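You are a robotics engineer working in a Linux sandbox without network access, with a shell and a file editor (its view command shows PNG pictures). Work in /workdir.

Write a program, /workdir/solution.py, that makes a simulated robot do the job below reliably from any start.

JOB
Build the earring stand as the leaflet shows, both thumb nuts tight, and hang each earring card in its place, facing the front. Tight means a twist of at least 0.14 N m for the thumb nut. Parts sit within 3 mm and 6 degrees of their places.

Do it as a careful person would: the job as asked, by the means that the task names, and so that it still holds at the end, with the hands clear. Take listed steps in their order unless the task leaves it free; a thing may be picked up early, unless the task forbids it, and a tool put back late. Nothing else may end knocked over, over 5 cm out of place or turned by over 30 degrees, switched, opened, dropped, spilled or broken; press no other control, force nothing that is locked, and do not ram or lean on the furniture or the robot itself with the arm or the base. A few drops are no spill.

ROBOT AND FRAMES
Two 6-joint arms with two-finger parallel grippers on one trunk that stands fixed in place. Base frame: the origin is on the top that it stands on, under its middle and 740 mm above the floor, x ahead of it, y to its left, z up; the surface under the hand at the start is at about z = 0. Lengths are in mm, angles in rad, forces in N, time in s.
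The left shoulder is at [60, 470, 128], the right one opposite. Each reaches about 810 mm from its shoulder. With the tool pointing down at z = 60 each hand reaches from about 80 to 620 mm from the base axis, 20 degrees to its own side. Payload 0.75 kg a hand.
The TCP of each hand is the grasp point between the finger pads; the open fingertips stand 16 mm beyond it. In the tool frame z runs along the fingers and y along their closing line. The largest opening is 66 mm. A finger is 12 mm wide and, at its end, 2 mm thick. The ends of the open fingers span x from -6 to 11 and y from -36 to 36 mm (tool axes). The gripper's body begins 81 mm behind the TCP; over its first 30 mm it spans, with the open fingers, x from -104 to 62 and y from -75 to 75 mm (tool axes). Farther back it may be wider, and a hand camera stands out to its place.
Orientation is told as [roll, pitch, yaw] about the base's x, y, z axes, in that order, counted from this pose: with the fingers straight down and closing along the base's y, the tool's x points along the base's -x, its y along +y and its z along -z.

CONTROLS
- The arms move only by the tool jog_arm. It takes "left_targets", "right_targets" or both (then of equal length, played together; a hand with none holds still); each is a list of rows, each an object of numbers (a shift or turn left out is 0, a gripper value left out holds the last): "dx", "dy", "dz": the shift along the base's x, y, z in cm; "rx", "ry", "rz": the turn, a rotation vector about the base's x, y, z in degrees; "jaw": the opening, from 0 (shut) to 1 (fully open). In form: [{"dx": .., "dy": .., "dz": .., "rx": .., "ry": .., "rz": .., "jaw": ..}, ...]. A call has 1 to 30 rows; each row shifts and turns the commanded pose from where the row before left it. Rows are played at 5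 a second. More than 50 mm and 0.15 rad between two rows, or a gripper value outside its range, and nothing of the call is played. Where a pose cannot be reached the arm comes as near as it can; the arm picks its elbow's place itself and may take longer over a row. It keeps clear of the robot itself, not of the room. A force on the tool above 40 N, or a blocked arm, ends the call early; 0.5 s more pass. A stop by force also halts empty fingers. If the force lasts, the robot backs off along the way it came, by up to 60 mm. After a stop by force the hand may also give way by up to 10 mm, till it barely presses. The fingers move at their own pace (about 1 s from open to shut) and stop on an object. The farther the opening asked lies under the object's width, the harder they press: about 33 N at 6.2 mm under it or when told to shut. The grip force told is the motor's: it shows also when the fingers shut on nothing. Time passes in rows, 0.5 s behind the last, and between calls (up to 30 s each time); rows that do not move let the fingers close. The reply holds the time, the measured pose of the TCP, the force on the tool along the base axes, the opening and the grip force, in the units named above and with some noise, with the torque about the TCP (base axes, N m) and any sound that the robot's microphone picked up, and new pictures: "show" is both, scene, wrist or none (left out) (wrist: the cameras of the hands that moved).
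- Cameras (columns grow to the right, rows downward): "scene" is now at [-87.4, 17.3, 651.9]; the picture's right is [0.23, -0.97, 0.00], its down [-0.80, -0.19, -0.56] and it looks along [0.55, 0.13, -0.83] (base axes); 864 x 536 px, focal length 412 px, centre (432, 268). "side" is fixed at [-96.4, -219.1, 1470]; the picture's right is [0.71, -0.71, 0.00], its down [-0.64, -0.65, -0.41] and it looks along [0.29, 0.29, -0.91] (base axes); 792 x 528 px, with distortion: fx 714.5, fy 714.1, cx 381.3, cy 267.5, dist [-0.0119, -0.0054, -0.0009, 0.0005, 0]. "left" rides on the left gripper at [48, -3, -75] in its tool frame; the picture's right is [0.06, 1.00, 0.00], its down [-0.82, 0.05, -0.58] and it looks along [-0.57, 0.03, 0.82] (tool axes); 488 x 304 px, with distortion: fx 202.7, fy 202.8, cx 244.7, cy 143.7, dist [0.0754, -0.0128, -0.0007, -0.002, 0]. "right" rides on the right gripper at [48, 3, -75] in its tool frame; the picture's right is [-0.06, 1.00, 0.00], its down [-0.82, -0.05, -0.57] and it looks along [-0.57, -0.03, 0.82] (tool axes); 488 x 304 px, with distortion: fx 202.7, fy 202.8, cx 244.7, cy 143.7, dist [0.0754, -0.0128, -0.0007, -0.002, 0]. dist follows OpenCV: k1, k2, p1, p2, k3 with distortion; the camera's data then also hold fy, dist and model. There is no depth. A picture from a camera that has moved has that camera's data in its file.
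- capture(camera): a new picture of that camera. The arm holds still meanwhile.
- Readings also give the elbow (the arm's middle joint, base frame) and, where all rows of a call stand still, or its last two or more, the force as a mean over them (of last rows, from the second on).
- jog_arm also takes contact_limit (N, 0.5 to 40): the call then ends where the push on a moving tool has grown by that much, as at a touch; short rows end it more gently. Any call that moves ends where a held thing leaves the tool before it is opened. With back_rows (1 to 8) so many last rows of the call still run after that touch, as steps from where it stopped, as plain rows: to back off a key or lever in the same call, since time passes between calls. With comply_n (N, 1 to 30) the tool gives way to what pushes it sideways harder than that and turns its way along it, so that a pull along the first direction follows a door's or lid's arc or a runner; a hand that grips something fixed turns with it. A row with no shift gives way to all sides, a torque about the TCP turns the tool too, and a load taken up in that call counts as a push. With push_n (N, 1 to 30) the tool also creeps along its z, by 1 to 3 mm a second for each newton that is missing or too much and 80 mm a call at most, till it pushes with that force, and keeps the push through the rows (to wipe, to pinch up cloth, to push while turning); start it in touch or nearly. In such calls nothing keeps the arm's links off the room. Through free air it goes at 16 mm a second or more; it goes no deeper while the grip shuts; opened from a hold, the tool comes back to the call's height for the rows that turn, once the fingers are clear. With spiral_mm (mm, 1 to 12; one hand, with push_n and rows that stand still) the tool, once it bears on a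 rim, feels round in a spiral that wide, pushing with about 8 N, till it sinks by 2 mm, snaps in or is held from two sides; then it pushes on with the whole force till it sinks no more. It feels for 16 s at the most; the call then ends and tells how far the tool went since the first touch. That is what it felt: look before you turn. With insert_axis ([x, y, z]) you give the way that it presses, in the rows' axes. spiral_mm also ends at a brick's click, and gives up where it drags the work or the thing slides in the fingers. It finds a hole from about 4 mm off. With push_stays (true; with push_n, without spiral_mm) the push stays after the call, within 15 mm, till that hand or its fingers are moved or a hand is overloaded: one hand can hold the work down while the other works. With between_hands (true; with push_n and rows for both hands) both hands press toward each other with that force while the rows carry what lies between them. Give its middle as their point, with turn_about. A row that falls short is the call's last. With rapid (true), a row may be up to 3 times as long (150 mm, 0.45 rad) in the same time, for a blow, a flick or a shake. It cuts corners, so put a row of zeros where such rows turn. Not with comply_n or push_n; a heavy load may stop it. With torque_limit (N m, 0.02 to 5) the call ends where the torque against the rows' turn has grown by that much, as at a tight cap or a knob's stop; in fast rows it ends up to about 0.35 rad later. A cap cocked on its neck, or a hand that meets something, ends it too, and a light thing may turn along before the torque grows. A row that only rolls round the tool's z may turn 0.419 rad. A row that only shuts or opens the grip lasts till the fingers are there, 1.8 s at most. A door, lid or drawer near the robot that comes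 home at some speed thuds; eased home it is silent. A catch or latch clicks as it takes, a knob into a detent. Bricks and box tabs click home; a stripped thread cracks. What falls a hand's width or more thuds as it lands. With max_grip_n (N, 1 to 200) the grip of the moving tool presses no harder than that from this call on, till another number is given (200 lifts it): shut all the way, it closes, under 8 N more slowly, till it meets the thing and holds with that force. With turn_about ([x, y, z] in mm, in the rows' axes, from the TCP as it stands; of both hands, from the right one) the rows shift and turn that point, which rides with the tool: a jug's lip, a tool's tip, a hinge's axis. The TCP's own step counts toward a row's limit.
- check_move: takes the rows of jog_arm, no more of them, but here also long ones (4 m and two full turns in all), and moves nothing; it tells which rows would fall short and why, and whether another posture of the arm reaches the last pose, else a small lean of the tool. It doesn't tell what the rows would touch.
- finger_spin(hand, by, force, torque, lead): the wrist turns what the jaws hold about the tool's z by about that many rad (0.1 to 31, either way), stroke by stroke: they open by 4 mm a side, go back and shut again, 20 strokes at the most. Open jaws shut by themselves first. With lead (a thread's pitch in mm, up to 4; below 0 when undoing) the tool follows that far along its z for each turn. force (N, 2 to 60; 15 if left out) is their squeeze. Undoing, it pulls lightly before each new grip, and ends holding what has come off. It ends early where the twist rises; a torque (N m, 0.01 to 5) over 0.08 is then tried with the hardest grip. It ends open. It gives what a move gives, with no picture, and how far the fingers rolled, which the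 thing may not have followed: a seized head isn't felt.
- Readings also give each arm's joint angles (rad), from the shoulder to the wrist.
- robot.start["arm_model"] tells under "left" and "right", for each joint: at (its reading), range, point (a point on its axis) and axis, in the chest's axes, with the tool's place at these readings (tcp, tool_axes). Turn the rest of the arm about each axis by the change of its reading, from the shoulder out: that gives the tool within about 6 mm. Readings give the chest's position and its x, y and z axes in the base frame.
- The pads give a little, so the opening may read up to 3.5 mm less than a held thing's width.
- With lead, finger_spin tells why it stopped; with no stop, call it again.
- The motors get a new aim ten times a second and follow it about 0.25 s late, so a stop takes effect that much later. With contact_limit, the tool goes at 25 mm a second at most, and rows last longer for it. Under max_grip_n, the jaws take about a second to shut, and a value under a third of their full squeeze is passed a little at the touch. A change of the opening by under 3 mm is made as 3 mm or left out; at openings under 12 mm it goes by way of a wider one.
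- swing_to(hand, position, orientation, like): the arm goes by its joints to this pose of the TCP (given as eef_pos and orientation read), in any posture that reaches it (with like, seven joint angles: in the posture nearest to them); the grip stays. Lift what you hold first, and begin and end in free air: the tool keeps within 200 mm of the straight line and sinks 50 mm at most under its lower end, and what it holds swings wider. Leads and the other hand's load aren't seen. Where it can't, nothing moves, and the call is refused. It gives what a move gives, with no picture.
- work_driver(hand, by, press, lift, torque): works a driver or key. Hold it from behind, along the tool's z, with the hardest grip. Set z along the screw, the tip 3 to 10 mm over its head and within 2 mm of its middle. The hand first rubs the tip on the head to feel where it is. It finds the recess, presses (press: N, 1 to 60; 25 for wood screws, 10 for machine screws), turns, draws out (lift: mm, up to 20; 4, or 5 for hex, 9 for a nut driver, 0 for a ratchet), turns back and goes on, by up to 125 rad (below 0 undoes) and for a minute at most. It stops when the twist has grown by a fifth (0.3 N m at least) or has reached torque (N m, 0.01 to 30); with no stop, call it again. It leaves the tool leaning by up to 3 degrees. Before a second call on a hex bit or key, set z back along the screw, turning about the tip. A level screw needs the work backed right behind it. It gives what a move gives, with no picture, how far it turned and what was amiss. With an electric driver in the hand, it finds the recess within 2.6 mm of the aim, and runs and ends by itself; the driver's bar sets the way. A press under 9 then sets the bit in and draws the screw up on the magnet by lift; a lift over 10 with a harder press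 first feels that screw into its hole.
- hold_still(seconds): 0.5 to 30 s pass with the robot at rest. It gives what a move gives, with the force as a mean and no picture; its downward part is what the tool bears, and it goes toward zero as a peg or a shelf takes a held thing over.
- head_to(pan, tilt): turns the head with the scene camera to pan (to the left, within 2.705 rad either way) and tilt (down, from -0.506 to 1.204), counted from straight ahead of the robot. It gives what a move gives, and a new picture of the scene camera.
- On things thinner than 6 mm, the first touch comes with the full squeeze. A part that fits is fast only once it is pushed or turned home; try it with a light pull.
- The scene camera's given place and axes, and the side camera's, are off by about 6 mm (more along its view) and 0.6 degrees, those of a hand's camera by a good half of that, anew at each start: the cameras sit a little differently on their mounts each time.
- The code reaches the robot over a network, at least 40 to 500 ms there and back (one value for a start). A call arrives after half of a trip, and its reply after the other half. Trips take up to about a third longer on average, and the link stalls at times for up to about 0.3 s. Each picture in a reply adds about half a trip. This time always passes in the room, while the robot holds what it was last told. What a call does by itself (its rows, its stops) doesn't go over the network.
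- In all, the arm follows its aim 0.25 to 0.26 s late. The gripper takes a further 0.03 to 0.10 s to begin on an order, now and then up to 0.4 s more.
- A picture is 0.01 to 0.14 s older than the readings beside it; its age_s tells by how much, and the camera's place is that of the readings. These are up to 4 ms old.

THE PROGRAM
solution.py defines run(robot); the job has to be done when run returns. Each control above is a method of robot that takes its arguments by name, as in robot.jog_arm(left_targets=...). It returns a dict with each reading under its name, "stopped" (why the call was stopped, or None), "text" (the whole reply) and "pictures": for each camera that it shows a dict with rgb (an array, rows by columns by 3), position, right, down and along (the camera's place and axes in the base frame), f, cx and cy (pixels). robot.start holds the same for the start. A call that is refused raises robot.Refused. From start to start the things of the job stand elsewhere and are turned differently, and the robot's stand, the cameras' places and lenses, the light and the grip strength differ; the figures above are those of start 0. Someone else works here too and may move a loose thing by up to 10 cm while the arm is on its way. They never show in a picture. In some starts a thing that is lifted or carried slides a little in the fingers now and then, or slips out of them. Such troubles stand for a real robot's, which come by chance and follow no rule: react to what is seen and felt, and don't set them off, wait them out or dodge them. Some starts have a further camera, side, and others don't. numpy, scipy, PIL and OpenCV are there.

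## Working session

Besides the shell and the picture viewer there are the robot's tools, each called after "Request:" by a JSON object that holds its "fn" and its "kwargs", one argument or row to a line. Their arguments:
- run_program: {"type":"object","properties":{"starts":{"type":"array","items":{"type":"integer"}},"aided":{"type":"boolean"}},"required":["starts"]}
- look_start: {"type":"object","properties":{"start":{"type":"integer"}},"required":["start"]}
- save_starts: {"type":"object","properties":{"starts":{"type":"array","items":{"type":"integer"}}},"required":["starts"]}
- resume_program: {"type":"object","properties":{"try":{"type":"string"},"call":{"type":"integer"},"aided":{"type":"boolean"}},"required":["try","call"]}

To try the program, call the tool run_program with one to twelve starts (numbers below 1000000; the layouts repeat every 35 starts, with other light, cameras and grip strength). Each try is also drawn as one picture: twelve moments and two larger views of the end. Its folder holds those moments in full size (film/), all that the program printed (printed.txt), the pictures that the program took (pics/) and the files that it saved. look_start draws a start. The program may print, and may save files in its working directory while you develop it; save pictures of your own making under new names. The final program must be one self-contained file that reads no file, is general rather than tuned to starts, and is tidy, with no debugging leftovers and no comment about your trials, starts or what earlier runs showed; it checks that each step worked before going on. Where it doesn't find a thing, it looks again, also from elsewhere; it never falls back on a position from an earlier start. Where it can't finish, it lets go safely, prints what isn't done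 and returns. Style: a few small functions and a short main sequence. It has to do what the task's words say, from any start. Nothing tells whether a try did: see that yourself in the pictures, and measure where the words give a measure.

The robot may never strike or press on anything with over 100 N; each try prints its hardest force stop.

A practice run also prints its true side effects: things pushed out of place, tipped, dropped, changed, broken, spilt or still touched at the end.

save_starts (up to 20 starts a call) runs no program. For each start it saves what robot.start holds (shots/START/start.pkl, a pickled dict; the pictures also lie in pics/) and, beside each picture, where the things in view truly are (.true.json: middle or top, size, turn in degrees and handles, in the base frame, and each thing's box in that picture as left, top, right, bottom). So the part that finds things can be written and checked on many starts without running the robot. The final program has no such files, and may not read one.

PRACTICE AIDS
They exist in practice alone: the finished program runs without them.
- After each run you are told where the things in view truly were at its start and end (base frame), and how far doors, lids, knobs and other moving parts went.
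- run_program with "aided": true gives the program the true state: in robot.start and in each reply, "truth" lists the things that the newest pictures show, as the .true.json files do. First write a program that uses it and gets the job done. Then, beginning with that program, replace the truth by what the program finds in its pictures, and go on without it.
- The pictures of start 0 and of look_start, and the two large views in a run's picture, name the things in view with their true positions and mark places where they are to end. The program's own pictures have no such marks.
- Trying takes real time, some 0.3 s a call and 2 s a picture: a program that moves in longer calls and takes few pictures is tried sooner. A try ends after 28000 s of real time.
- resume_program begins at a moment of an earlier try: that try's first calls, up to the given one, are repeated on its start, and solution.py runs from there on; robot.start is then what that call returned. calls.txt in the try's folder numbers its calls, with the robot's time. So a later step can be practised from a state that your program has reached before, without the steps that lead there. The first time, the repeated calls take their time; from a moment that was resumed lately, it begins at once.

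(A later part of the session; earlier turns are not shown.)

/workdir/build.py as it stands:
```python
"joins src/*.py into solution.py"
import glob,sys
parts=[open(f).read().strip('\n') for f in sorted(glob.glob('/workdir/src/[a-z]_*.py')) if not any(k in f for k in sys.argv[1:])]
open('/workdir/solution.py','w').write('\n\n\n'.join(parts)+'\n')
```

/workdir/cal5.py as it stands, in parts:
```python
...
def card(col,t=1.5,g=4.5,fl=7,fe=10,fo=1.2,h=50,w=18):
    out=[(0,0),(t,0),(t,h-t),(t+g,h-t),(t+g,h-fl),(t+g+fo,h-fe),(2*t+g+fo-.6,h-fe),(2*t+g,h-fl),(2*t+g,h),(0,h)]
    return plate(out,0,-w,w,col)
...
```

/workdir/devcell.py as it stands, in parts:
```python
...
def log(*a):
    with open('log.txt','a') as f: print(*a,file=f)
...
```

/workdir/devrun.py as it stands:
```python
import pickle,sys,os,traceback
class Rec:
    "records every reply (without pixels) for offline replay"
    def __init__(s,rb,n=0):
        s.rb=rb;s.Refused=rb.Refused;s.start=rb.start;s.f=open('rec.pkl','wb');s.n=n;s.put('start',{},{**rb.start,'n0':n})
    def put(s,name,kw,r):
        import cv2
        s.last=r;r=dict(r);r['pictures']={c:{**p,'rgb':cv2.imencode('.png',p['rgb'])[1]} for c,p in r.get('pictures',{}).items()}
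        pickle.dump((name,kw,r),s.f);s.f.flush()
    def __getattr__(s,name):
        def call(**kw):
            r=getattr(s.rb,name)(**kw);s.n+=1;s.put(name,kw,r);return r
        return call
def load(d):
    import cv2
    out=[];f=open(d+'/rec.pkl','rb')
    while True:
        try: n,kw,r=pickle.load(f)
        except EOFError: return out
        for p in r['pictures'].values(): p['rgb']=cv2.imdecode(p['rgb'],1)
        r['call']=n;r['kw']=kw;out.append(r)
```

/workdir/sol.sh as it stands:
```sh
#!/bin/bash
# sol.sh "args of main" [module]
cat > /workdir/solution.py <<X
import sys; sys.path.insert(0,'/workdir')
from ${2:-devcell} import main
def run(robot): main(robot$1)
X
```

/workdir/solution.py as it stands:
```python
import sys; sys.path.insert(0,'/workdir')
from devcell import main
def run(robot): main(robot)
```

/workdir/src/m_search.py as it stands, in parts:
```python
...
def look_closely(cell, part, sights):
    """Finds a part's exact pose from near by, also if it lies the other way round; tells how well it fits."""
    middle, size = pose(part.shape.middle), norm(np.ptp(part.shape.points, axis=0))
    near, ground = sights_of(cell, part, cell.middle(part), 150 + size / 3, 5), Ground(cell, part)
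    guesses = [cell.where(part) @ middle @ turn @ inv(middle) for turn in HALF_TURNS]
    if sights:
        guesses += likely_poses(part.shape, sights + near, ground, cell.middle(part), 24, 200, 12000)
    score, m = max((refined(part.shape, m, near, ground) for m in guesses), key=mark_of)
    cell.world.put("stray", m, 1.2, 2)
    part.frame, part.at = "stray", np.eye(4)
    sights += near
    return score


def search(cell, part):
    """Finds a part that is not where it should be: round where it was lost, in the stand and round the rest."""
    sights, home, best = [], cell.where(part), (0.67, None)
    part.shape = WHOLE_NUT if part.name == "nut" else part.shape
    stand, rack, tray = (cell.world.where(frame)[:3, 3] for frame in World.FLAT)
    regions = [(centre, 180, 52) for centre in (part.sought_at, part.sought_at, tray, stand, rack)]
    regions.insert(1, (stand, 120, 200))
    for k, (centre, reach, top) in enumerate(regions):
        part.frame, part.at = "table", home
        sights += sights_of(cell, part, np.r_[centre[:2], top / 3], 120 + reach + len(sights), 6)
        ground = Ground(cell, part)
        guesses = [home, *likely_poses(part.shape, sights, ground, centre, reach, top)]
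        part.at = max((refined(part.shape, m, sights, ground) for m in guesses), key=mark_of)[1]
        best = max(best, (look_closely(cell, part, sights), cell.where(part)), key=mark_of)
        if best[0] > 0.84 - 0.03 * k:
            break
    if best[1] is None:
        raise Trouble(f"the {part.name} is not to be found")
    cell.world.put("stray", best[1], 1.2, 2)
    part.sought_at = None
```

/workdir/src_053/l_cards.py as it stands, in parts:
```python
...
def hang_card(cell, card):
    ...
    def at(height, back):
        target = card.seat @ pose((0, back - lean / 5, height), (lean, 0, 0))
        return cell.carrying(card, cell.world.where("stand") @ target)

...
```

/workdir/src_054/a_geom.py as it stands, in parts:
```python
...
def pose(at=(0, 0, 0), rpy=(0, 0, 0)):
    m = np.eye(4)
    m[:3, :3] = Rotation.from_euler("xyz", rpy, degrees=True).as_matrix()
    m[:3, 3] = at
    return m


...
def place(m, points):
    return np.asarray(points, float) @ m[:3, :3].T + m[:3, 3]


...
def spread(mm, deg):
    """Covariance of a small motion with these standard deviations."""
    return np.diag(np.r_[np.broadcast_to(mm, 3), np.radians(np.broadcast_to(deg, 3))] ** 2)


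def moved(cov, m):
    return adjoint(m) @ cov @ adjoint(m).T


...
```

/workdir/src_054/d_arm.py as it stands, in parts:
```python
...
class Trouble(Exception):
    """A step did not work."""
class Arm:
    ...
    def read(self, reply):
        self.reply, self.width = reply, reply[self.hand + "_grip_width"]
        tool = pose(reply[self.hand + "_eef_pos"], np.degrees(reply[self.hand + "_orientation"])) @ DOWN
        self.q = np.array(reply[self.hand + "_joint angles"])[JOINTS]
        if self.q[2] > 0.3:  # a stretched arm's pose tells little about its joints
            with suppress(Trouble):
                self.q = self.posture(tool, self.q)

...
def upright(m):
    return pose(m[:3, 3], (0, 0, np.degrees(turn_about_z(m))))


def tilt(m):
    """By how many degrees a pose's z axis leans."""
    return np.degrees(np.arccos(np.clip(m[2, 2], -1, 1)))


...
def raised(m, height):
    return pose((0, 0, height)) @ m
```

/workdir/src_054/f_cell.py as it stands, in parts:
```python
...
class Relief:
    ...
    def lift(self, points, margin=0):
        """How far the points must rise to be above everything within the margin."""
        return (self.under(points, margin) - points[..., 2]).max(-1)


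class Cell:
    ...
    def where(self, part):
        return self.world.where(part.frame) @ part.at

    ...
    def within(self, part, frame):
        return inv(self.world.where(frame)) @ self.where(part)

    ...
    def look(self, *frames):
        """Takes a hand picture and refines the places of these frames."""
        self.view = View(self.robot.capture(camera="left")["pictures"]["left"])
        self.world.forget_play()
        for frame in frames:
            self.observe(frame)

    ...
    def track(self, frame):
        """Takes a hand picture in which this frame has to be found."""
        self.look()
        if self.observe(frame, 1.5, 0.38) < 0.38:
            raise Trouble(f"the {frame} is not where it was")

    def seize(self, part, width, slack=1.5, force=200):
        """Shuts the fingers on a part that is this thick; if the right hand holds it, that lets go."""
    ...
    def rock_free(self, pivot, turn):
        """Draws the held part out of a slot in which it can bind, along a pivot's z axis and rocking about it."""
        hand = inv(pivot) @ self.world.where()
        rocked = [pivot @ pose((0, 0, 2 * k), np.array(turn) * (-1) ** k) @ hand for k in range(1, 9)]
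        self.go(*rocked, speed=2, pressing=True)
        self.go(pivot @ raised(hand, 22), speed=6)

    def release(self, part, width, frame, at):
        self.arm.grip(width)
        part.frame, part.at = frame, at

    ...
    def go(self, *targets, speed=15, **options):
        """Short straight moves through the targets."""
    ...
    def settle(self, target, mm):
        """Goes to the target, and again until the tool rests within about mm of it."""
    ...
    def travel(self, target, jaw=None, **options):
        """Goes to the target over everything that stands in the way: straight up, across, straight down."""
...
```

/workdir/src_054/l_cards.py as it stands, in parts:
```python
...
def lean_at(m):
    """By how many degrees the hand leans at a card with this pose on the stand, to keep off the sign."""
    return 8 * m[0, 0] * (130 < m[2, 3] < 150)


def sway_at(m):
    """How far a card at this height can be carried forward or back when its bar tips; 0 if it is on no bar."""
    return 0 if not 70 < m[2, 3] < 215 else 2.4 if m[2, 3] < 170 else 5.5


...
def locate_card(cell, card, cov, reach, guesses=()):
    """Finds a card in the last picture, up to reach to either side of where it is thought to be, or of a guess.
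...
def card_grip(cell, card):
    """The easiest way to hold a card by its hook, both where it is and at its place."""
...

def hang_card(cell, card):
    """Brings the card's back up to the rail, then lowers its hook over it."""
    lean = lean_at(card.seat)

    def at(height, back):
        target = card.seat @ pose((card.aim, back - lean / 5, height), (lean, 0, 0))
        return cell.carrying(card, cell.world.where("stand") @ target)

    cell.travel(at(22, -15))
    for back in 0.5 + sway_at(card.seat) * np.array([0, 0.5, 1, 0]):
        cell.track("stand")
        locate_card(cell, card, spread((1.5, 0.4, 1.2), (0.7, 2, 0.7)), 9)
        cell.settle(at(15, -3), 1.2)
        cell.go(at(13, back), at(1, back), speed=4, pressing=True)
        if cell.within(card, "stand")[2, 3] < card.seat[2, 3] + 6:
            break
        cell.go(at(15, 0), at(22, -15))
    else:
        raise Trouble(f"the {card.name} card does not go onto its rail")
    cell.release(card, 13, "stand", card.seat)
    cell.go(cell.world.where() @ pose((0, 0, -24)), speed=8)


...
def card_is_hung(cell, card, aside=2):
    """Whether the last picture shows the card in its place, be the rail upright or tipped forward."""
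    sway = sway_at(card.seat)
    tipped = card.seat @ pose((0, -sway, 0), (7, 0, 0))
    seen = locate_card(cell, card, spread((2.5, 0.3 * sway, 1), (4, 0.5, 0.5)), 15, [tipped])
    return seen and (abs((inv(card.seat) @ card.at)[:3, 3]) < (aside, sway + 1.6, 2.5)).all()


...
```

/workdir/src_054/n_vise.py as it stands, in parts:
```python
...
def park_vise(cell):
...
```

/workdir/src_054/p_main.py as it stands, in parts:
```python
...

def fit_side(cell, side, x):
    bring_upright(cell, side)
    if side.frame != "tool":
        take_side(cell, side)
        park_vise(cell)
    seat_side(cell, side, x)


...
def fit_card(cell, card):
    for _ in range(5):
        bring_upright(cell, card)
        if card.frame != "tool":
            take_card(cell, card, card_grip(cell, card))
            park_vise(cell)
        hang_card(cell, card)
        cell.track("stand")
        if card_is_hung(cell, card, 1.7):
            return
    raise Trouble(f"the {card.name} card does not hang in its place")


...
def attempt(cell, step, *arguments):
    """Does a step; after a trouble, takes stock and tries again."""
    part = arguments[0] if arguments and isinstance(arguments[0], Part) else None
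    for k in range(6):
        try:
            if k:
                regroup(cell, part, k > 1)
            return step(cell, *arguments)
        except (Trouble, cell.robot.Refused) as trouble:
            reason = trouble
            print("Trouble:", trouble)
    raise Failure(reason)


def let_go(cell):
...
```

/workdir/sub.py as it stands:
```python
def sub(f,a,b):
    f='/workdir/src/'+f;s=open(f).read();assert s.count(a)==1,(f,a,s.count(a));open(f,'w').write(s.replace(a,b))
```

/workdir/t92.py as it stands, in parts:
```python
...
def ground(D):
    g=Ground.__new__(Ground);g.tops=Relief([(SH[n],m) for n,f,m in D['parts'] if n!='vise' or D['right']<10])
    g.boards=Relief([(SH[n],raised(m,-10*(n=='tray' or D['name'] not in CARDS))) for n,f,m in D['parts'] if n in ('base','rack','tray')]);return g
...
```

```bash
cd /workdir; cat src/n_vise.py; cat src/o_reach.py; cat src/e_world.py
```

```text
# ---------------------------------------------------------------- standing a fallen part up again
# The left hand picks it up as it lies. The right hand, held level like a vise, takes it over and rolls it upright.

LEVEL = hand_at((0, 0, 0), 0, -90)
VISE = pose((220, 45, 245), (0, 0, 73)) @ LEVEL
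WRIST = Shape((PALM + box(-30, 30, -40, 40, -81, -32, MASK) + box(-60, 60, -75, 75, -260, -90, MASK)).faces)
CLAMPS = {  # where the vise can take it
    "rail": [pose((-84, 0, 12)) @ LEVEL, HALF_TURN @ pose((-84, 0, 12)) @ LEVEL],
    "sign": [pose((-84, 0, 23)) @ LEVEL, HALF_TURN @ pose((-84, 0, 23)) @ LEVEL],
    "side": [pose((0, 72, 45), (0, 0, -90)) @ LEVEL],
    **dict.fromkeys(CARDS, [pose((0, -3.15, z), (0, 0, yaw)) @ pose((-8, 0, 0)) @ LEVEL
                            for z in (-42, -24) for yaw in (0, 180)])}


def passing(part, hold, width):
    """How the vise best takes a part that is held so: a mark, the clamp and the vise's roll."""
    left, rolls, ways = KDTree(place(hold, hand_points(width + 12))), range(-170, 171, 5), []
    for k, clamp in enumerate(CLAMPS[part.name]):
        gap = left.query(place(clamp, hand_points(24)[::2]), distance_upper_bound=11)[0].min()
        leans = [tilt(VISE @ pose(rpy=(0, 0, roll)) @ inv(clamp) @ hold @ DOWN) for roll in rolls]
        ways.append((5 * max(11 - gap, 0) + min(leans) / 2 + k / 10, clamp, rolls[np.argmin(leans)]))
    return min(ways, key=mark_of)


def note_vise(cell):
    vise, right = cell.named("vise")[0], cell.right
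    vise.shape, vise.at = fingers(right.width, RUBBER) + WRIST, inv(VISE) @ right.chain(right.q)[0]
    return vise


def bring_vise(cell, roll):
    right, sense = cell.right, np.copysign(1, roll)
    right.grip(24)
    right.swing(VISE @ pose(rpy=(0, 0, 90 * sense)), np.array([1.2, 0, 2.2, 0, -0.6, 1.6 * sense]))
    right.send(right.roll(np.radians(roll), 8))
    return note_vise(cell)


def vise_is_out(cell):
    return cell.right.q[4] < 0


def park_vise(cell):
    right = cell.right
    if vise_is_out(cell):
        right.grip(40)
        right.follow(right.paced([right.posture(right.chain(right.q)[0] @ pose((0, 0, -45)), right.q)], 15))
        right.swing(pose(PARKED) @ DOWN, None)
        note_vise(cell)


def spot_vise(cell, vise):
    """Finds the right hand's fingers roughly; they may be some centimetres to the side of where they are read."""
    cell.look()
    view, others = cell.picture(), cell.bodies([part for part in cell.parts if part is not vise])
    fits = [Fit(view, vise.shape, inv(view.pose) @ VISE @ pose(shift) @ vise.at, spread(6, 3), others)
            for shift in product((-12, 0, 12), range(-40, 41, 8), (-8, 8))]
    cell.world.put("vise", view.pose @ max(fits, key=lambda fit: fit.share).pose @ inv(vise.at), 9, 3)


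def find_vise(cell, roll):
    """Sees where the right hand's fingers truly are when it is held out."""
    cell.travel(pose(MIDAIR) @ DOWN)
    vise, point = bring_vise(cell, roll), VISE[:3, 3]
    cell.world.put("vise", VISE, 0, 0)
    for k, azimuths in enumerate(((-30, -45, -60), (-160, -145, -130), (-20, -35, -50))):
        views = [looking_at(point, 180, azimuth, up, 20) for azimuth in azimuths for up in (35, 45)]
        cell.travel(cell.easiest(views, 66, [0, 2, 1, 3, 2, 4]), jaw=None if cell.held() else 66)
        if k == 0:
            spot_vise(cell, vise)
        cell.track("vise")
        point = cell.world.where("vise")[:3, 3]
    cell.travel(pose(MIDAIR) @ DOWN)
    park_vise(cell)


def pass_to_vise(cell, part):
    """Puts the held part into the vise, which rolls it upright."""
    cell.look()
    cell.locate_held(part, 0.4, 98)
    width, right = cell.arm.width, cell.right
    _, clamp, roll = passing(part, inv(part.at), width)

    def at(out, vise):
        return cell.carrying(part, cell.world.where("vise") @ vise @ pose((0, 0, out)) @ inv(clamp))

    cell.travel(at(70, pose(rpy=(0, 0, roll))))
    cell.look()
    cell.locate_held(part)
    vise = bring_vise(cell, roll)
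    cell.settle(at(25, vise.at), 2)
    cell.settle(at(0, vise.at), 1.5)
    right.grip(0)
    if not 0.5 < right.width < 9:
        right.grip(24)
        cell.go(at(70, vise.at))
        raise Trouble(f"the right hand does not get hold of the {part.name}")
    cell.release(part, width + 12, "stray", np.eye(4))
    cell.world.put("stray", cell.world.where("vise") @ inv(clamp), 3, 4)
    cell.go(cell.world.where() @ pose((0, 0, -40)))
    cell.travel(pose((330, 300, 330)) @ DOWN, jaw=66)
    right.send(right.roll(0, 5))
    cell.world.put("stray", cell.where(note_vise(cell)) @ inv(clamp), 3, 4)
    if look_closely(cell, part, []) < 0.55:
        raise Trouble(f"the {part.name} is not in the right hand")


def set_down(cell, part, pitches=(0,)):
    """Puts the held part on a free spot of the table, as upright as these pitches of the hand allow."""
    relief, spots = cell.relief(), np.array(list(product(range(180, 400, 10), range(-20, 400, 10), [0])), float)
    spots = spots[norm(spots - cell.arm.shoulder, axis=1) > 240]
    spot = spots[sum(relief.under(spots, margin) > 0 for margin in range(10, 140, 10)).argmin()]
    hand = min((hand_at((0, 0, 0), 0, pitch) for pitch in pitches), key=lambda hand: tilt(hand @ part.at))
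    hand = raised(hand, -place(hand @ part.at, part.shape.points)[:, 2].min())
    target = cell.easiest([pose(spot, (0, 0, yaw)) @ hand for yaw in range(0, 360, 20)], 40)
    cell.travel(raised(target, 15))
    cell.settle(raised(target, 8), 1.5)
    cell.go(raised(target, -1.5), speed=4, pressing=True)
    cell.release(part, cell.arm.width + 16, "table", target @ part.at)
    cell.go(raised(cell.world.where(), 30))
# ---------------------------------------------------------------- getting at a fallen part
# The hand can reach under the bars along its fingers. Where it lacks room all the same, it pushes the part into the
# open, or it takes cards and bars off the stand for a while.

FINGERS_UP, HOPELESS = pose((100, 0, 300)), 90
BODY = (box(-21, 21, -76, 76, -90, -81, MASK) + box(-104, 0, -26, 26, -90, -81, MASK)
        + box(21, 64, -18, 18, -70, -60, MASK) + box(-45, 45, -50, 50, -120, -110, MASK))
HOLDS = {  # where a part can be picked up: a point, the axis along which the fingers shut, and the width there
    "rail": [((x, 0, 10), axis, width) for x in range(-75, 76, 15) for axis, width in ((2, 20), (1, 3))],
    "sign": [((x, 0, 23), axis, width) for x in range(-75, 76, 15) for axis, width in ((2, 46), (1, 3))],
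    "side": [((0, 44, -7.5), 1, 40), ((0, 77, 132), 1, 21),
             *[((0, y, z), 0, 6) for y, z in ((55, 95), (20, 65), (-20, 35), (35, 15))]],
    **dict.fromkeys(CARDS, [((0, -1.5, -3), 0, 36), ((0, -3.15, -23), 0, 36), ((0, -3.15, -38), 0, 36),
                            *[((x, -3.15, -23.4), 2, 50) for x in (0, -10, 10)], ((0, 0, -1), 1, 7.9),
                            ((0, -3.15, -44), 1, 1.6)])}
SHIFTS = [pose(rpy=(0, 0, turn))[:3, 0] * length for turn in range(0, 360, 30) for length in (25, 50, 80)]


def holds(cell, part):
    """The ways to hold a part with the fingers about downward: a mark, the tool's pose in its frame and the width."""
    for point, axis, width in HOLDS[part.name]:
        closing = [pose(rpy=(0, 0, -90)), np.eye(4), pose(rpy=(90, 0, 0))][axis]
        for turn, yaw in product(range(0, 360, 15), (0, 180)):
            hold = pose(point) @ closing @ pose(rpy=(0, turn, 0)) @ hand_at((0, 0, 0), yaw)
            x, y, z = place(TIP @ inv(hold), part.shape.points).T
            at_palm = (z < -70) & (abs(x) < 110)
            at_finger = (z < 0) & (abs(x) < 5 - 0.3 * z) & (abs(abs(y) - width / 2 - 16.5) < 15)
            if tilt(cell.where(part) @ hold @ DOWN) < 50 and not (at_palm | at_finger).any():
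                yield np.hypot(x.mean(), y.mean()) / 5 + passing(part, hold, width)[0], hold, width


def nut_holds(cell, nut):
    """The same for a tilted nut; it is best held so that it can be put down more upright."""
    for yaw, pitch in product(range(0, 360, 10), range(-45, 46, 15)):
        hold = inv(cell.where(nut)) @ hand_at(place(cell.where(nut), (0, 0, 8.5)) + (0, 0, 1), yaw, pitch)
        if abs(hold[2, 1]) < 0.12:
            yield 2 * tilt(hold @ DOWN), hold, 21.2


@lru_cache(16)
def bare_hand(width):
    """Points on the hand, and its relief as seen from in front of the fingertips."""
    return (fingers(width) + BODY).points, Relief([(fingers(width) + BODY, FINGERS_UP)])


class Room:
    """The room that the hand has round a stray part, after some moves of other parts."""

    def __init__(self, cell, part, moves=()):
        places = {other: cell.where(other) for other in cell.built()}
        self.cell, self.at, self.points = cell, cell.where(part), part.shape.points
        self.ground = cell.relief([part, *places])
        self.walls = cell.relief([part, *[other for other in places if other.seat is not None]])
        places.update({other: cell.world.where(home) @ seat for other, home, seat in moves})
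        self.others = np.concatenate([np.zeros((0, 3)), *[place(m, p.shape.points[::2]) for p, m in places.items()]])

    def mark(self, tool, width):
        """A mark for a pose to which the hand comes along its fingers; the lower, the better."""
        others, (hand, relief) = place(FINGERS_UP @ inv(tool), self.others), bare_hand(width)
        touches = [(relief.under(others, margin) > np.maximum(others[:, 2], 0)).any() for margin in (2, 6, 14)]
        mark = 5 * max(self.walls.lift(place(tool, hand)) + 1, 0) + np.dot(touches, (HOPELESS, 8, 4))
        if mark < HOPELESS:
            mark += self.cell.awkwardness(tool, width, self.ground) + tilt(tool @ DOWN) / 2
        return mark if mark < HOPELESS else np.inf

    def best_pick(self, ways, shift=(0, 0, 0)):
        """The best of these ways to hold the part if it lay elsewhere by a shift: a mark, the hold and the width."""
        def mark(toll, hold, width):
            tool, load = pose(shift) @ self.at @ hold, place(inv(hold), self.points)
            others = place(inv(tool), self.others)
            overhung = ((others > (*load.min(0)[:2], -200)) & (others < load.max(0))).all(1).any()
            return toll + self.mark(tool, width + 12) + 30 * overhung

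        return min(((mark(*way), *way[1:]) for way in ways), key=mark_of, default=(np.inf, None, None))

    def best_push(self, shift):
        """The best way to push the part by a shift with shut fingers on the ground: a mark, the start and the end."""
        points, way = place(self.at, self.points), unit(shift)
        middle, level = points.mean(0), points[:, 2].min()
        behind = middle + way * ((points - middle) @ way)[abs(np.cross(points - middle, way)[:, 2]) < 6].min()
        pushes = [(np.inf, None, None)]
        if self.ground.under(behind - 8 * way) > level - 4:
            for turn in product(range(0, 360, 30), range(-36, 37, 12), range(-24, 25, 12)):
                tool = hand_at(behind, *turn)
                tool = raised(tool, level + 3 - place(tool, fingers(0).points)[:, 2].min())
                path = [pose(aside) @ tool for aside in np.linspace(-8 * way, shift, 4)]
                if self.mark(path[0], 0) < pushes[-1][0]:
                    pushes.append(min(pushes[-1], (max(self.mark(m, 0) for m in path), path[0], path[-1]), key=mark_of))
        return pushes[-1]


def takedowns(cell):
    """The ways to take the stand partly down, as moves: bars go to the rack, their cards to a bar that stays."""
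    bars = [bar for bar in cell.named("sign") + cell.named("rail")[::-1] if bar.frame == "stand"]
    cards = [card for card in cell.built() if card.name in CARDS]
    slots = [m for m in RACK_SLOTS if all(p.frame != "rack" or abs(p.at - m)[0, 3] > 10 for p in cell.parts)]
    for off in chain(*[combinations(bars, count) for count in range(len(bars) + 1)]):
        loose = [card for card in cards if any(abs(card.at[1, 3] - bar.at[1, 3]) < 10 for bar in off)]
        spare = [pose(bar.at[:3, 3] + (x, 0, bar.shape.points[:, 2].max()))
                 for bar in bars[:1] + bars[:0:-1] if bar not in off for x in (-20.5, 20.5, -61.5, 61.5)]
        spare = [m for m in spare if all(norm(card.at[:3, 3] - m[:3, 3]) > 37 for card in cards if card not in loose)]
        under_sign = bars[1:2] and bars[0].name == "sign" and bars[0] not in off and bars[1] in off
        if len(loose) <= len(spare) and not under_sign:
            yield [*zip(loose, repeat("stand"), spare), *zip(off, repeat("rack"), slots)]


def best_plan(cell, part):
    """How best to get hold of a stray part: the moves that make room, a push or None, and the hold with its width."""
    ways, best = list((nut_holds if part.name == "nut" else holds)(cell, part)), (np.inf, None)
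    least = min((way[0] for way in ways), default=np.inf)
    for moves in sorted(takedowns(cell), key=len):
        toll = 15 * len(moves)
        if toll + least + 15 > best[0]:
            break
        room = Room(cell, part, moves)
        mark, *pick = room.best_pick(ways)
        best, points = min(best, (toll + mark, moves, None, pick), key=mark_of), place(room.at, room.points)
        shifts = [shift for shift in SHIFTS @ cell.world.where("stand")[:3, :3].T if toll + least + 45 < best[0]
                  and room.walls.lift(np.r_[points + shift / 2, points + shift]) < 3]
        for mark, shift in sorted(((room.best_pick(ways, shift)[0], shift) for shift in shifts), key=mark_of)[:12]:
            if toll + mark + 35 < best[0]:
                effort, *stroke = room.best_push(shift)
                best = min(best, (toll + mark + 15 + effort, moves, stroke, None), key=mark_of)
    if best[1] is None:
        raise Trouble(f"the {part.name} lies where it cannot be gripped")
    return best[1:]


def approach(cell, part, at, width):
    """Comes along the fingers to just before the pose at(0) near a stray part."""
    cell.travel(cell.backed(at(0), 35, width), jaw=width)
    cell.look("stand")
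    cell.go(at(35))
    cell.look()
    if max(cell.observe(frame, 1.5, 0.38) for frame in ("stand", "stray")) < 0.38:
        raise Trouble(f"the {part.name} is not where it was")
    cell.settle(at(14), 1.2)


def pick_up(cell, part, hold, width):
    """Takes a stray part with the fingertips down on whatever it lies on; a card's edges are held gently."""
    def at(back):
        return cell.where(part) @ hold @ pose((0, 0, -back))

    approach(cell, part, at, width + 12)
    cell.go(at(-4), speed=5, pressing=True)
    cell.seize(part, width - 0.7, 2, 8 if part.name in CARDS and width > 20 else 200)
    part.askew, hanging = True, norm(place(TIP @ part.at, part.shape.points)[:, ::2], axis=1).max()
    free = cell.backed(cell.world.where(), 0, width)
    cell.go(free, raised(free, 15), speed=6)
    park_vise(cell)
    cell.go(raised(cell.world.where(), min(hanging, 260 - cell.world.where()[2, 3])), speed=10)


def push(cell, part, start, end):
    """Pushes a stray part by its edge, with the fingertips sliding on the ground."""
    approach(cell, part, lambda back: start @ pose((0, 0, -back)), 0)
    cell.world.put("stray", end @ inv(start) @ cell.where(part), 2, 2)
    part.sought_at = cell.middle(part)
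    cell.go(raised(start, -4.5), raised(end, -4.5), speed=4, pressing=True)
    cell.go(end, cell.backed(end, 25, 0), speed=10)


def move(cell, part, home, seat):
    part.home, part.seat = home, seat
    attempt(cell, fit_card if part.name in CARDS else fit_bar, part)


def leave(cell, part):
    """Leaves a stray part lying while others are handled; it has to be sought again after that."""
    cell.hand_over(part, "table")
    part.sought_at = cell.middle(part)


def lift_stray(cell, part):
    """Makes room round a stray part, pushes it into the open or picks it up, whichever is due."""
    moves, stroke, pick = best_plan(cell, part)
    if moves:
        leave(cell, part)
        for other, home, seat in moves:
            part.made_way.append((other, other.home, other.seat))
            move(cell, other, home, seat)
    elif stroke:
        push(cell, part, *stroke)
    else:
        if part.name != "nut" and not part.made_way and cell.right.width > 10:
            find_vise(cell, passing(part, *pick)[2])
        pick_up(cell, part, *pick)


def rebuild(cell, part):
    """Lays a retrieved part aside and puts back what has made way for it."""
    if part.frame == "tool":
        set_down(cell, part)
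    leave(cell, part)
    while part.made_way:
        move(cell, *part.made_way.pop())


def bring_upright(cell, part):
    """Sees to it that a part stands upright where it is thought to be, or is held from above."""
    for _ in range(16):
        if part.sought_at is not None:
            search(cell, part)
        elif part.frame == "stray" and tilt(cell.where(part)) > 12:
            lift_stray(cell, part)
        elif part.made_way:
            rebuild(cell, part)
        elif part.frame != "tool" or not part.askew:
            return
        elif part.name == "nut":
            set_down(cell, part, range(-38, 39))
            look_closely(cell, part, [])
        else:
            pass_to_vise(cell, part)
    raise Trouble(f"the {part.name} does not come upright")
# ---------------------------------------------------------------- where things are

class World:
    """A Kalman filter over the errors of the arm's readings, the hand camera's mount and the places of
    the frames that hold the parts. Every fit in a hand picture refines all of them."""

    OFFSET, FLEX, SHIFT, MOUNT, PLAY = slice(0, 6), slice(6, 8), slice(8, 11), slice(11, 17), slice(17, 26)
    FLAT = ("stand", "rack", "tray")  # these lie on the table; the right hand and a stray part may be turned any way
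    FRAMES = {name: slice(26 + 6 * k, 32 + 6 * k) for k, name in enumerate(FLAT + ("vise", "stray"))}
    PLAY_SIZE = np.r_[np.radians([0.1, 0.1, 0.15, 0.4, 0.3, 0.2]), 0.5, 0.5, 0.7]

    def __init__(self, arm):
        self.arm, self.x, self.seen_at, self.origins = arm, np.zeros(56), arm.q, {}
        self.cov = np.diag(np.r_[np.radians([1.5, 1.5, 2, 2, 3, 3, 0.5, 0.5]), [2] * 3, [3] * 3,
                                 np.radians([0.5] * 3), self.PLAY_SIZE, [0] * 30] ** 2)

    def put(self, name, m, mm, deg):
        s = self.FRAMES[name]
        self.origins[name] = raised(upright(m), -m[2, 3]) if name in self.FLAT else m
        self.x[s], self.cov[s], self.cov[:, s] = 0, 0, 0
        self.cov[s, s] = spread((mm, mm, 0), (0, 0, deg)) if name in self.FLAT else spread(mm, deg)

    def loosen(self, name, mm, deg):
        """Allows for a frame having slid and turned on the level."""
        s, m = self.FRAMES[name], self.origins[name]
        self.cov[s, s] += moved(spread((mm, mm, 0), (0, 0, deg)), inv(m) @ pose(m[:3, 3]))

    def error(self, q, x):
        flex = np.r_[0, x[self.FLEX] * (np.sin(q[1]), np.sin(q[1] + q[2]) - 1), 0, 0, 0]
        return x[self.OFFSET] + x[self.PLAY][:6] + flex

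    def shift(self, x):
        return pose(x[self.SHIFT] + x[self.PLAY][6:])

    def tool_at(self, q, x=None):
        x = self.x if x is None else x
        return self.shift(x) @ self.arm.chain(q + self.error(q, x))[0]

    def joints(self, tool):
        """What the joints read when the tool truly is at this pose."""
        q = self.arm.posture(inv(self.shift(self.x)) @ tool)
        q -= self.error(q - self.error(q, self.x), self.x)
        if q[2] < 0.36 or (q[:5] < self.arm.range[:5, 0]).any() or (q[:5] > self.arm.range[:5, 1] - 0.02).any():
            raise Trouble("a pose is out of the arm's reach")
        return np.r_[q[:5], wrap(q[5])]

    def where(self, name="tool", x=None):
        x = self.x if x is None else x
        if name == "table":
            return np.eye(4)
        if name in self.FRAMES:
            return self.origins[name] @ from_vec(x[self.FRAMES[name]])
        tool = self.tool_at(self.arm.q, x)
        return tool if name == "tool" else tool @ from_vec(x[self.MOUNT]) @ CAMERA

    def seen(self, name, x=None):
        return inv(self.where("camera", x)) @ self.where(name, x)

    def forget_play(self):
        keep = np.ones(len(self.x))
        keep[self.PLAY] = 0.97 * np.exp(-abs(self.arm.q - self.seen_at).max() / 0.4)
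        self.x, self.cov, self.seen_at = self.x * keep, self.cov * np.outer(keep, keep), self.arm.q
        self.cov[self.PLAY, self.PLAY] += np.diag((1 - keep[self.PLAY] ** 2) * self.PLAY_SIZE ** 2)

    def doubt(self, name):
        guess = self.seen(name)
        h = np.array([to_vec(inv(guess) @ self.seen(name, self.x + d)) for d in np.eye(len(self.x)) * 1e-5]).T * 1e5
        return guess, h, h @ self.cov @ h.T + spread(0.1, 0.04)

    def observe(self, view, name, shape, others, least):
        guess, h, cov = self.doubt(name)
        fit = Fit(view, shape, guess, cov, others)
        if fit.share >= least:
            gain = self.cov @ h.T @ inv(cov)
            self.x = self.x + gain @ to_vec(inv(guess) @ fit.pose)
            self.cov = self.cov - gain @ (cov - fit.cov) @ gain.T
        return fit.share
```

```bash
cd /workdir; for d in runs/055_* runs/054_*; do echo $d $(tail -1 $d/calls.txt | cut -c1-40) $(wc -l < $d/calls.txt); done; for d in runs/051_*; do echo $d $(tail -1 $d/calls.txt | cut -c1-40); done; grep -n "RAIL\b\|^TRAY\|^BASE\|^TOP\|^SIGN" -A1 src/b_parts.py | head -50; grep -n "\.aim\|take_card\|card_grip" src/*.py
```

```text
runs/055_start1 782 1689.5 s capture 782
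runs/055_start12 1760 5716.0 s capture 1760
runs/055_start13 627 1271.6 s capture 627
runs/055_start16 657 1412.8 s capture 657
runs/055_start17 685 1380.2 s capture 685
runs/055_start2 826 2087.8 s capture 826
runs/055_start29 740 1389.1 s capture 740
runs/055_start34 652 1297.6 s capture 652
runs/055_start4 694 1559.5 s capture 694
runs/055_start7 623 1241.0 s capture 623
runs/055_start80 809 1873.3 s capture 809
runs/055_start9 727 1520.7 s capture 727
runs/054_start41 756 1449.4 s capture 756
runs/054_start78 706 1643.5 s capture 706
runs/054_start84 609 1284.4 s capture 609
runs/054_start87 639 1375.5 s capture 639
runs/054_start90 912 2119.3 s capture 912
runs/054_start93 458 1030.3 s capture 458
runs/051_start100 239 484.2 s jog_arm
runs/051_start101 664 1262.0 s jog_arm
runs/051_start102 634 1180.3 s jog_arm
runs/051_start103 707 1380.8 s jog_arm
runs/051_start104 745 1422.2 s jog_arm
runs/051_start93 883 2243.7 s jog_arm
runs/051_start94 659 1411.3 s jog_arm
runs/051_start95 651 1247.5 s jog_arm
runs/051_start96 670 1312.7 s jog_arm
runs/051_start97 693 1460.1 s jog_arm
runs/051_start98 639 1253.0 s jog_arm
runs/051_start99 744 1558.1 s jog_arm
12:TOP, SIDE_X, STUD_Y, STUD_TOP, FOOT = 16, 85, -72, 33, 8
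13-NOTCHES = [(-24, 62), (14, 90), (52, 118), (78, 146)]  # (y, height) on a side: three rails, the sign
--
93:BASE, SIDE, RACK = base_shape(), side_shape(), rack_shape()
94:TRAY, CARDS = tray_shape(), {colour: card_shape(colour) for colour in CARD_COLOURS}
95-NUT_FAR = plate(circle(0, 0, 10.5, 24), 2, 3.5, 12, BRASS) + patch(circle(0, 0, 2.75), 12, HOLE)
--
100:RAIL, SIGN = bar_shape(20, BIRCH), bar_shape(46, WALNUT)
101-
src/f_cell.py:10:        self.home, self.seat, self.aim = "stand", None, 0
src/l_cards.py:47:def card_grip(cell, card):
src/l_cards.py:59:def take_card(cell, card, grip):
src/l_cards.py:71:    card.at, card.aim = inv(grip), card.aim - missed[0] / 2 if norm(missed / (4, 8, 3)) < 1 else 0
src/l_cards.py:80:        target = card.seat @ pose((card.aim, back - lean / 5, height), (lean, 0, 0))
src/p_main.py:38:            take_card(cell, card, card_grip(cell, card))
```

```bash
cd /workdir; cat > /tmp/e.py <<'X'
from sub import sub
sub('f_cell.py','self.home, self.seat, self.aim = "stand", None, 0','self.home, self.seat = "stand", None')
s=open('/workdir/src/l_cards.py').read()
a=s[s.index('def take_card('):s.index('def hang_card(')]
sub('l_cards.py',a,'''def grip_card(cell, card):
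    """Grips an upright card by its hook; gives the hook's pose and the tool's pose in the hook's frame."""
    sway, lean = sway_at(cell.where(card)), pose(rpy=(lean_at(cell.within(card, "stand")), 0, 0))
    doubt = moved(spread((3, max(sway / 2, 0.3), 0.4), (4, 0.3, 0.3)), pose((0, -3, 0 if sway else -44)))
    grip = card_grip(cell, card)
    cell.travel(raised(cell.where(card) @ lean @ grip, 22), jaw=15 if sway else 26)
    if card.frame == "stray":
        cell.look("stray")
    else:
        cell.track(card.frame)
        if not locate_card(cell, card, doubt, 18):
            raise Trouble(f"the {card.name} card is not where it was")
    hook = upright(cell.where(card)) @ lean
    cell.settle(raised(hook @ grip, 10), 1.5)
    cell.settle(hook @ grip, 1.2)
    cell.seize(card, 7.1, 0.75)
    return hook, grip


def take_card(cell, card):
    """Takes a card out of its slot, or off a bar and away from it."""
    hook, grip = grip_card(cell, card)
    card.at = inv(grip)
    cell.rock_free(hook, (0, 0, 3))
    if sway_at(hook):
        cell.go(hook @ pose((0, -15, 22)) @ grip, speed=6)


def leave_hanging(cell, card):
    cell.release(card, 13, "stand", card.seat)
    cell.go(cell.world.where() @ pose((0, 0, -24)), speed=8)


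def off_seat(cell, card):
    return (inv(card.seat) @ cell.within(card, "stand"))[:3, 3]


def on_its_rail(cell, card, aside):
    """Whether the card is thought to hang on its rail, no farther than this to the side of its place."""
    return card.frame != "tool" and (abs(off_seat(cell, card)) < (aside, sway_at(card.seat) + 1.6, 2.5)).all()


def slide_card(cell, card):
    """Shifts a card along its rail to its place."""
    aim = np.matmul(*grip_card(cell, card))
    for _ in range(4):
        aside = off_seat(cell, card)[0]
        if abs(aside) > 0.7:
            aim = pose(-aside * cell.world.where("stand")[:3, 0]) @ aim
            cell.go(aim, speed=2, pressing=True)
    leave_hanging(cell, card)


''')
sub('l_cards.py','pose((card.aim, back - lean / 5, height), (lean, 0, 0))','pose((0, back - lean / 5, height), (lean, 0, 0))')
sub('l_cards.py','''        raise Trouble(f"the {card.name} card does not go onto its rail")
    cell.release(card, 13, "stand", card.seat)
    cell.go(cell.world.where() @ pose((0, 0, -24)), speed=8)
''','''        raise Trouble(f"the {card.name} card does not go onto its rail")
    leave_hanging(cell, card)
''')
sub('l_cards.py','''    return seen and (abs((inv(card.seat) @ card.at)[:3, 3]) < (aside, sway + 1.6, 2.5)).all()''','''    return seen and on_its_rail(cell, card, aside)''')
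sub('p_main.py','''        if card.frame != "tool":
            take_card(cell, card, card_grip(cell, card))
            park_vise(cell)
        hang_card(cell, card)
        cell.track("stand")
''','''        if on_its_rail(cell, card, 14):
            slide_card(cell, card)
        else:
            if card.frame != "tool":
                take_card(cell, card)
                park_vise(cell)
            hang_card(cell, card)
        cell.track("stand")
''')
sub('p_main.py','''            reason = trouble
            print("Trouble:", trouble)
''','''            reason = trouble
            print("Trouble:", trouble)
            if cell.arm.reply["time"] > PATIENCE:
                break
''')
sub('p_main.py','''the job

def fit_side''','''the job

PATIENCE = 3600  # seconds after which a step that fails is not tried again


def fit_side''')
sub('m_search.py','cell.where(part), (0.67, None)','cell.where(part), (0.56, None)')
sub('m_search.py','0.84 - 0.03 * k','0.84 - 0.07 * k')
sub('m_search.py','''    cell.world.put("stray", m, 1.2, 2)
    part.frame, part.at = "stray", np.eye(4)
    sights += near''','''    afloat = -ground.boards.lift(place(m, part.shape.points))
    cell.world.put("stray", raised(m, -afloat) if 0 < afloat < 6 and tilt(m) > 45 else m, 1.2, 2)
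    part.frame, part.at = "stray", np.eye(4)
    sights += near''')
X
python3 /tmp/e.py && python3 build.py && python3 names.py; sed -n 1,102p src/b_parts.py | grep -n "def bar_shape" -A12; grep -n "def tray_shape" -A12 src/b_parts.py; grep -n "def card_shape" -A14 src/b_parts.py
```

```text
undefined set()
unused ['__add__']
2403 lines; long: 0
39:def bar_shape(height, colour):
40-    outline = [(-98, 0), *notch(-SIDE_X, 0, 3.5, 6, 2.3), *notch(SIDE_X, 0, 3.5, 6, 2.3), (98, 0)]
41-    return plate(outline + [(98, height), (-98, height)], 1, -1.5, 1.5, colour)
42-
43-
44-def rack_shape():
45-    shape = box(-56, 128, -108, 92, 0, 16, BIRCH)
46-    for y in (-66, 50):
47-        for x0, x1 in ((26, 34), (38, 60), (64, 86), (90, 112), (116, 124)):
48-            shape += box(x0, x1, y - 4, y + 4, 16, 29.5, BIRCH)
49-    for x in (-40, 0):
50-        shape += patch(rectangle(x - 3.45, x + 3.45, 21.5, 62.5), 16, HOLE) + box(x - 2, x + 2, -76, -72, 16, 23, STEEL)
51-    return shape
66:def tray_shape():
67-    shape = box(-78, 78, -80, 80, 0, 18, BIRCH)
68-    for y in (-56, 0, 56):
69-        shape += patch(rectangle(-78, 78, y - 2.4, y + 2.4), 18, SHADE)
70-    return shape
71-
72-
73-@lru_cache(64)
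74-def fingers(width, colour=MASK):
75-    """Both fingers in the tool frame: all of them as a mask, or their tapered ends to be fitted."""
76-    rings = [(-0.9, 9.1, 0.07, 1.3, 15.3), (-17.4, 18.7, 4.7, 22.4, -32), (-26, 27, 7, 28, -56), (-22, 22, 5, 28, -80)]
77-    shape = Shape()
78-    for sign in (-1, 1):
54:def card_shape(colour):
55-    """The origin is under the middle of the hook, where the rail's top comes."""
56-    outline = [(-3.95, -48.4), (-2.35, -48.4), (-2.35, 0), (2.35, 0), (2.35, -6), (4.2, -10), (5.2, -9.5),
57-               (3.95, -6), (3.95, 1.6), (-3.95, 1.6)]
58-    paper, stone, leaf = CARD_COLOURS[colour]
59-    earrings = Shape()
60-    for x in (-8.3, 8.3):
61-        drop = [(x, -14.5), (x - 4.3, -18), (x - 4.3, -24), (x, -31), (x + 4.3, -24), (x + 4.3, -18)]
62-        earrings += patch(circle(x, -9.8, 4.4, 8), 5.2, stone) + patch(drop, 5, leaf)
63-    return plate(outline, 0, -18, 18, paper) + earrings.at(pose(rpy=(90, 0, 0)))
64-
65-
66-def tray_shape():
67-    shape = box(-78, 78, -80, 80, 0, 18, BIRCH)
68-    for y in (-56, 0, 56):
```

```bash
cd /workdir; cat > exp_slide.py <<'X'
"dev: cards are first hung off their places, then slid"
from devcell import *
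import devcell
OFF={9:4,10:-2.5,11:-8,15:2.5,16:-4,17:3,20:-3,21:2,22:6}
def main(robot,start=None,until=99):
    def before(c,k):
        if k in OFF:
            card=c.job[k][2];seat=card.seat
            card.seat=seat@pose((OFF[k],0,0));attempt(c,fit_card,card);card.seat=seat;log(c.robot.n,'OFFSET HUNG',OFF[k])
    devcell.main(robot,start=start,until=until,before=before)
X
grep -n "STEP 9 " runs/055_start13/log.txt; ./sol.sh ",('055_start13',9),25" exp_slide; cat solution.py
```

```text
391:412 STEP 9 fit_card
import sys; sys.path.insert(0,'/workdir')
from exp_slide import main
def run(robot): main(robot,('055_start13',9),25)
```

Request:
{"fn": "resume_program", "kwargs": {
  "try": "055_start13",
  "call": 412,
  "aided": true
}}

```text
start 13: the program ran to its end; ended at 1390 s after 311 calls; force stops 0; side effects: none; picture: runs/056_start13/film.png
truly, at the start (base frame, mm): earring stand base middle [190.0, 166.0, 18.0], turned 101.0 degrees; stepped side middle [380.0, 512.0, 84.0], turned -81.0 degrees; stepped side middle [386.0, 472.0, 84.0], turned -81.0 degrees; card rail middle [395.0, 358.0, 32.0], turned 9.0 degrees; card rail middle [391.0, 384.0, 32.0], turned 9.0 degrees; card rail middle [387.0, 410.0, 32.0], turned 9.0 degrees; stall sign middle [383.0, 435.0, 45.0], turned 9.0 degrees; earring card middle [414.0, 57.0, 31.0], turned -101.0 degrees; earring card middle [370.0, 123.0, 31.0], turned -101.0 degrees; earring card middle [458.0, -9.0, 31.0], turned -101.0 degrees; earring card middle [348.0, 13.0, 31.0], turned -101.0 degrees; earring card middle [425.0, 112.0, 31.0], turned -101.0 degrees; earring card middle [469.0, 46.0, 31.0], turned -101.0 degrees; earring card middle [403.0, 2.0, 31.0], turned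 -101.0 degrees; earring card middle [359.0, 68.0, 31.0], turned -101.0 degrees; earring card middle [480.0, 101.0, 31.0], turned -101.0 degrees
truly, at the end (base frame, mm): earring stand base middle [184.0, 175.0, 18.0], turned 104.0 degrees; stepped side middle [203.0, 92.0, 84.0], turned 105.0 degrees; stepped side middle [160.0, 256.0, 84.0], turned 104.0 degrees; card rail middle [207.0, 181.0, 74.0], turned -75.0 degrees; card rail middle [170.0, 171.0, 102.0], turned -75.0 degrees; card rail middle [134.0, 161.0, 130.0], turned -75.0 degrees; stall sign middle [108.0, 155.0, 171.0], turned -76.0 degrees; earring card middle [221.0, 130.0, 61.0], turned 105.0 degrees; earring card middle [147.0, 112.0, 117.0], turned 105.0 degrees; earring card middle [195.0, 231.0, 61.0], turned 105.0 degrees; earring card middle [183.0, 121.0, 89.0], turned 105.0 degrees; earring card middle [170.0, 172.0, 89.0], turned 105.0 degrees; earring card middle [157.0, 222.0, 89.0], turned 105.0 degrees; earring card middle [121.0, 212.0, 117.0], turned 105.0 degrees; earring card middle [134.0, 161.0, 117.0], turned 105.0 degrees; earring card middle [207.0, 181.0, 61.0], turned 105.0 degrees
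['DONE', 'side 1.8/0 rail 1.5/0 sign 1.2/0 card 1.5/1']
```

```bash
cd /workdir; grep -n "STEP\|OFFSET\|  card .* stand\|Trouble" runs/056_start13/log.txt | cut -c1-110 | head -90
```

```text
1:412 STEP 9 fit_card
19:428   card black stand True [ 0.5 -1.8  1.1  7.3  0.1  0. ]
20:428 OFFSET HUNG 4
23:430   card black stand True [-0.4  0.5 -0.1 -0.5  0.   0.1]
32:438   card black stand True [ 0.2 -0.3 -0.5  4.4  0.1  0.1]
33:438 STEP 10 fit_card
51:453   card cream stand True [-0.8 -0.9  0.3  6.4  0.   0.1]
52:453 OFFSET HUNG -2.5
55:455   card cream stand True [ 0.4  0.5  0.1  1.   0.  -0. ]
63:462   card cream stand True [-0.3 -0.4  0.8  5.9  0.1  0.2]
64:462 STEP 11 fit_card
83:478   card black stand True [ 0.4 -0.8  0.6  8.7  0.   0.1]
84:478 OFFSET HUNG -8
87:480   card black stand True [ 0.1  0.4  0.1  1.   0.  -0.1]
95:487   card black stand True [ 0.1 -0.8  1.1  7.9  0.   0.1]
96:487 STEP 12 straighten_row
113:503 STEP 13 check_row
116:505   card black stand True [ 0.9  0.3  0.9 -3.3  0.2 -0.1]
117:505   card cream stand True [-0.1 -0.2  0.1 -4.8 -0.   0.1]
118:505   card black stand True [-0.5  0.1 -0.  -6.9 -0.2  0.1]
119:505 STEP 14 check_sign
126:509 STEP 15 fit_card
148:529   card teal stand True [-2.5  0.5 -0.1  0.1  0.1  0.1]
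151:531   card teal stand True [ 0.3  0.1  0.2  1.4  0.  -0.1]
159:538   card teal stand True [-0.9 -0.2 -0.1  2.   0.   0.1]
160:538 OFFSET HUNG 2.5
163:540   card teal stand True [0.1 0.2 0.1 0.5 0.  0.1]
171:547   card teal stand True [ 0.4 -0.1  0.3  2.7  0.1  0.1]
172:547 STEP 16 fit_card
191:564   card cream stand True [-0.3 -0.6  0.1  5.4  0.   0. ]
192:564 OFFSET HUNG -4
195:566   card cream stand True [-0.2  0.3  0.  -1.4  0.   0.1]
203:573   card cream stand True [ 0.5  0.   0.5  2.  -0.  -0.2]
204:573 STEP 17 fit_card
227:593   card teal stand True [-0.3 -0.5 -0.2  6.1  0.1 -0. ]
228:593 OFFSET HUNG 3
231:595   card teal stand True [ 0.1  0.2 -0.  -0.1  0.  -0. ]
239:602   card teal stand True [ 0.7 -1.   0.2  5.4  0.1  0.2]
240:602 STEP 18 straighten_row
256:617 STEP 19 check_row
259:619   card teal stand True [ 0.4  0.2  0.2 -1.4  0.2 -0. ]
260:619   card cream stand True [ 0.  -0.1  0.1 -1.1  0.  -0. ]
261:619   card teal stand True [-0.9  0.1  1.1 -4.  -0.2 -0. ]
262:619 STEP 20 fit_card
280:635   card pink stand True [-0.3  0.2  0.3  0.  -0.1  0.4]
281:635 OFFSET HUNG -3
284:637   card pink stand True [ 0.1 -0.  -0.   0.4  0.   0.1]
294:646   card pink stand True [-0.4 -0.7 -0.3  3.7  0.   0.4]
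295:646 STEP 21 fit_card
318:666   card black stand True [-0.4  0.3  0.5  1.4 -0.  -0. ]
319:666 OFFSET HUNG 2
322:668   card black stand True [-0.1 -0.   0.   0.2 -0.  -0.1]
331:676   card black stand True [-0.3  0.3  0.4  2.1 -0.   0.1]
332:676 STEP 22 fit_card
354:695   card pink stand True [-0.4  0.7  0.3  0.5  0.   0. ]
355:695 OFFSET HUNG 6
358:697   card pink stand True [-0.   0.  -0.1 -1.6  0.  -0. ]
367:705   card pink stand True [-0.4  0.6  0.1 -0.5  0.  -0.1]
368:705 STEP 23 straighten_row
384:720 STEP 24 check_row
387:722   card pink stand True [ 0.6 -0.6  1.9 -2.3 -0.4 -0.6]
388:722   card black stand True [ 0.2 -0.1 -0.3 -1.2 -0.1 -0.1]
389:722   card pink stand True [ 0.1 -0.2 -0.   0.8  0.1  0.1]
```

```bash
cd /workdir; python3 build.py && python3 names.py; cp solution.py solution_057.py; rm -rf src_057; cp -r src src_057; head -30 solution.py; grep -n "open(\|pickle\|truth" solution.py
```

```text
undefined set()
unused ['__add__']
2403 lines; long: 0
"""Builds the earring stand as the leaflet shows and hangs its cards.

The left hand does the work. Models of the parts are fitted to the edges in its camera's pictures, which also shows
the errors of the arm's readings. Each step is checked by sight or feel and done again if need be. A part that has
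been moved or has fallen is sought, picked up and set upright with the help of the right hand.
The job's sequence is at the end of the file.
"""
from contextlib import suppress
from functools import cached_property, lru_cache
from itertools import chain, combinations, product, repeat

import cv2
import numpy as np
from numpy.linalg import inv, norm
from scipy.spatial import KDTree
from scipy.spatial.transform import Rotation


# ---------------------------------------------------------------- poses (4x4, mm)

def pose(at=(0, 0, 0), rpy=(0, 0, 0)):
    m = np.eye(4)
    m[:3, :3] = Rotation.from_euler("xyz", rpy, degrees=True).as_matrix()
    m[:3, 3] = at
    return m


def from_vec(v):
    m = np.eye(4)
    m[:3, :3] = Rotation.from_rotvec(v[3:]).as_matrix()
```

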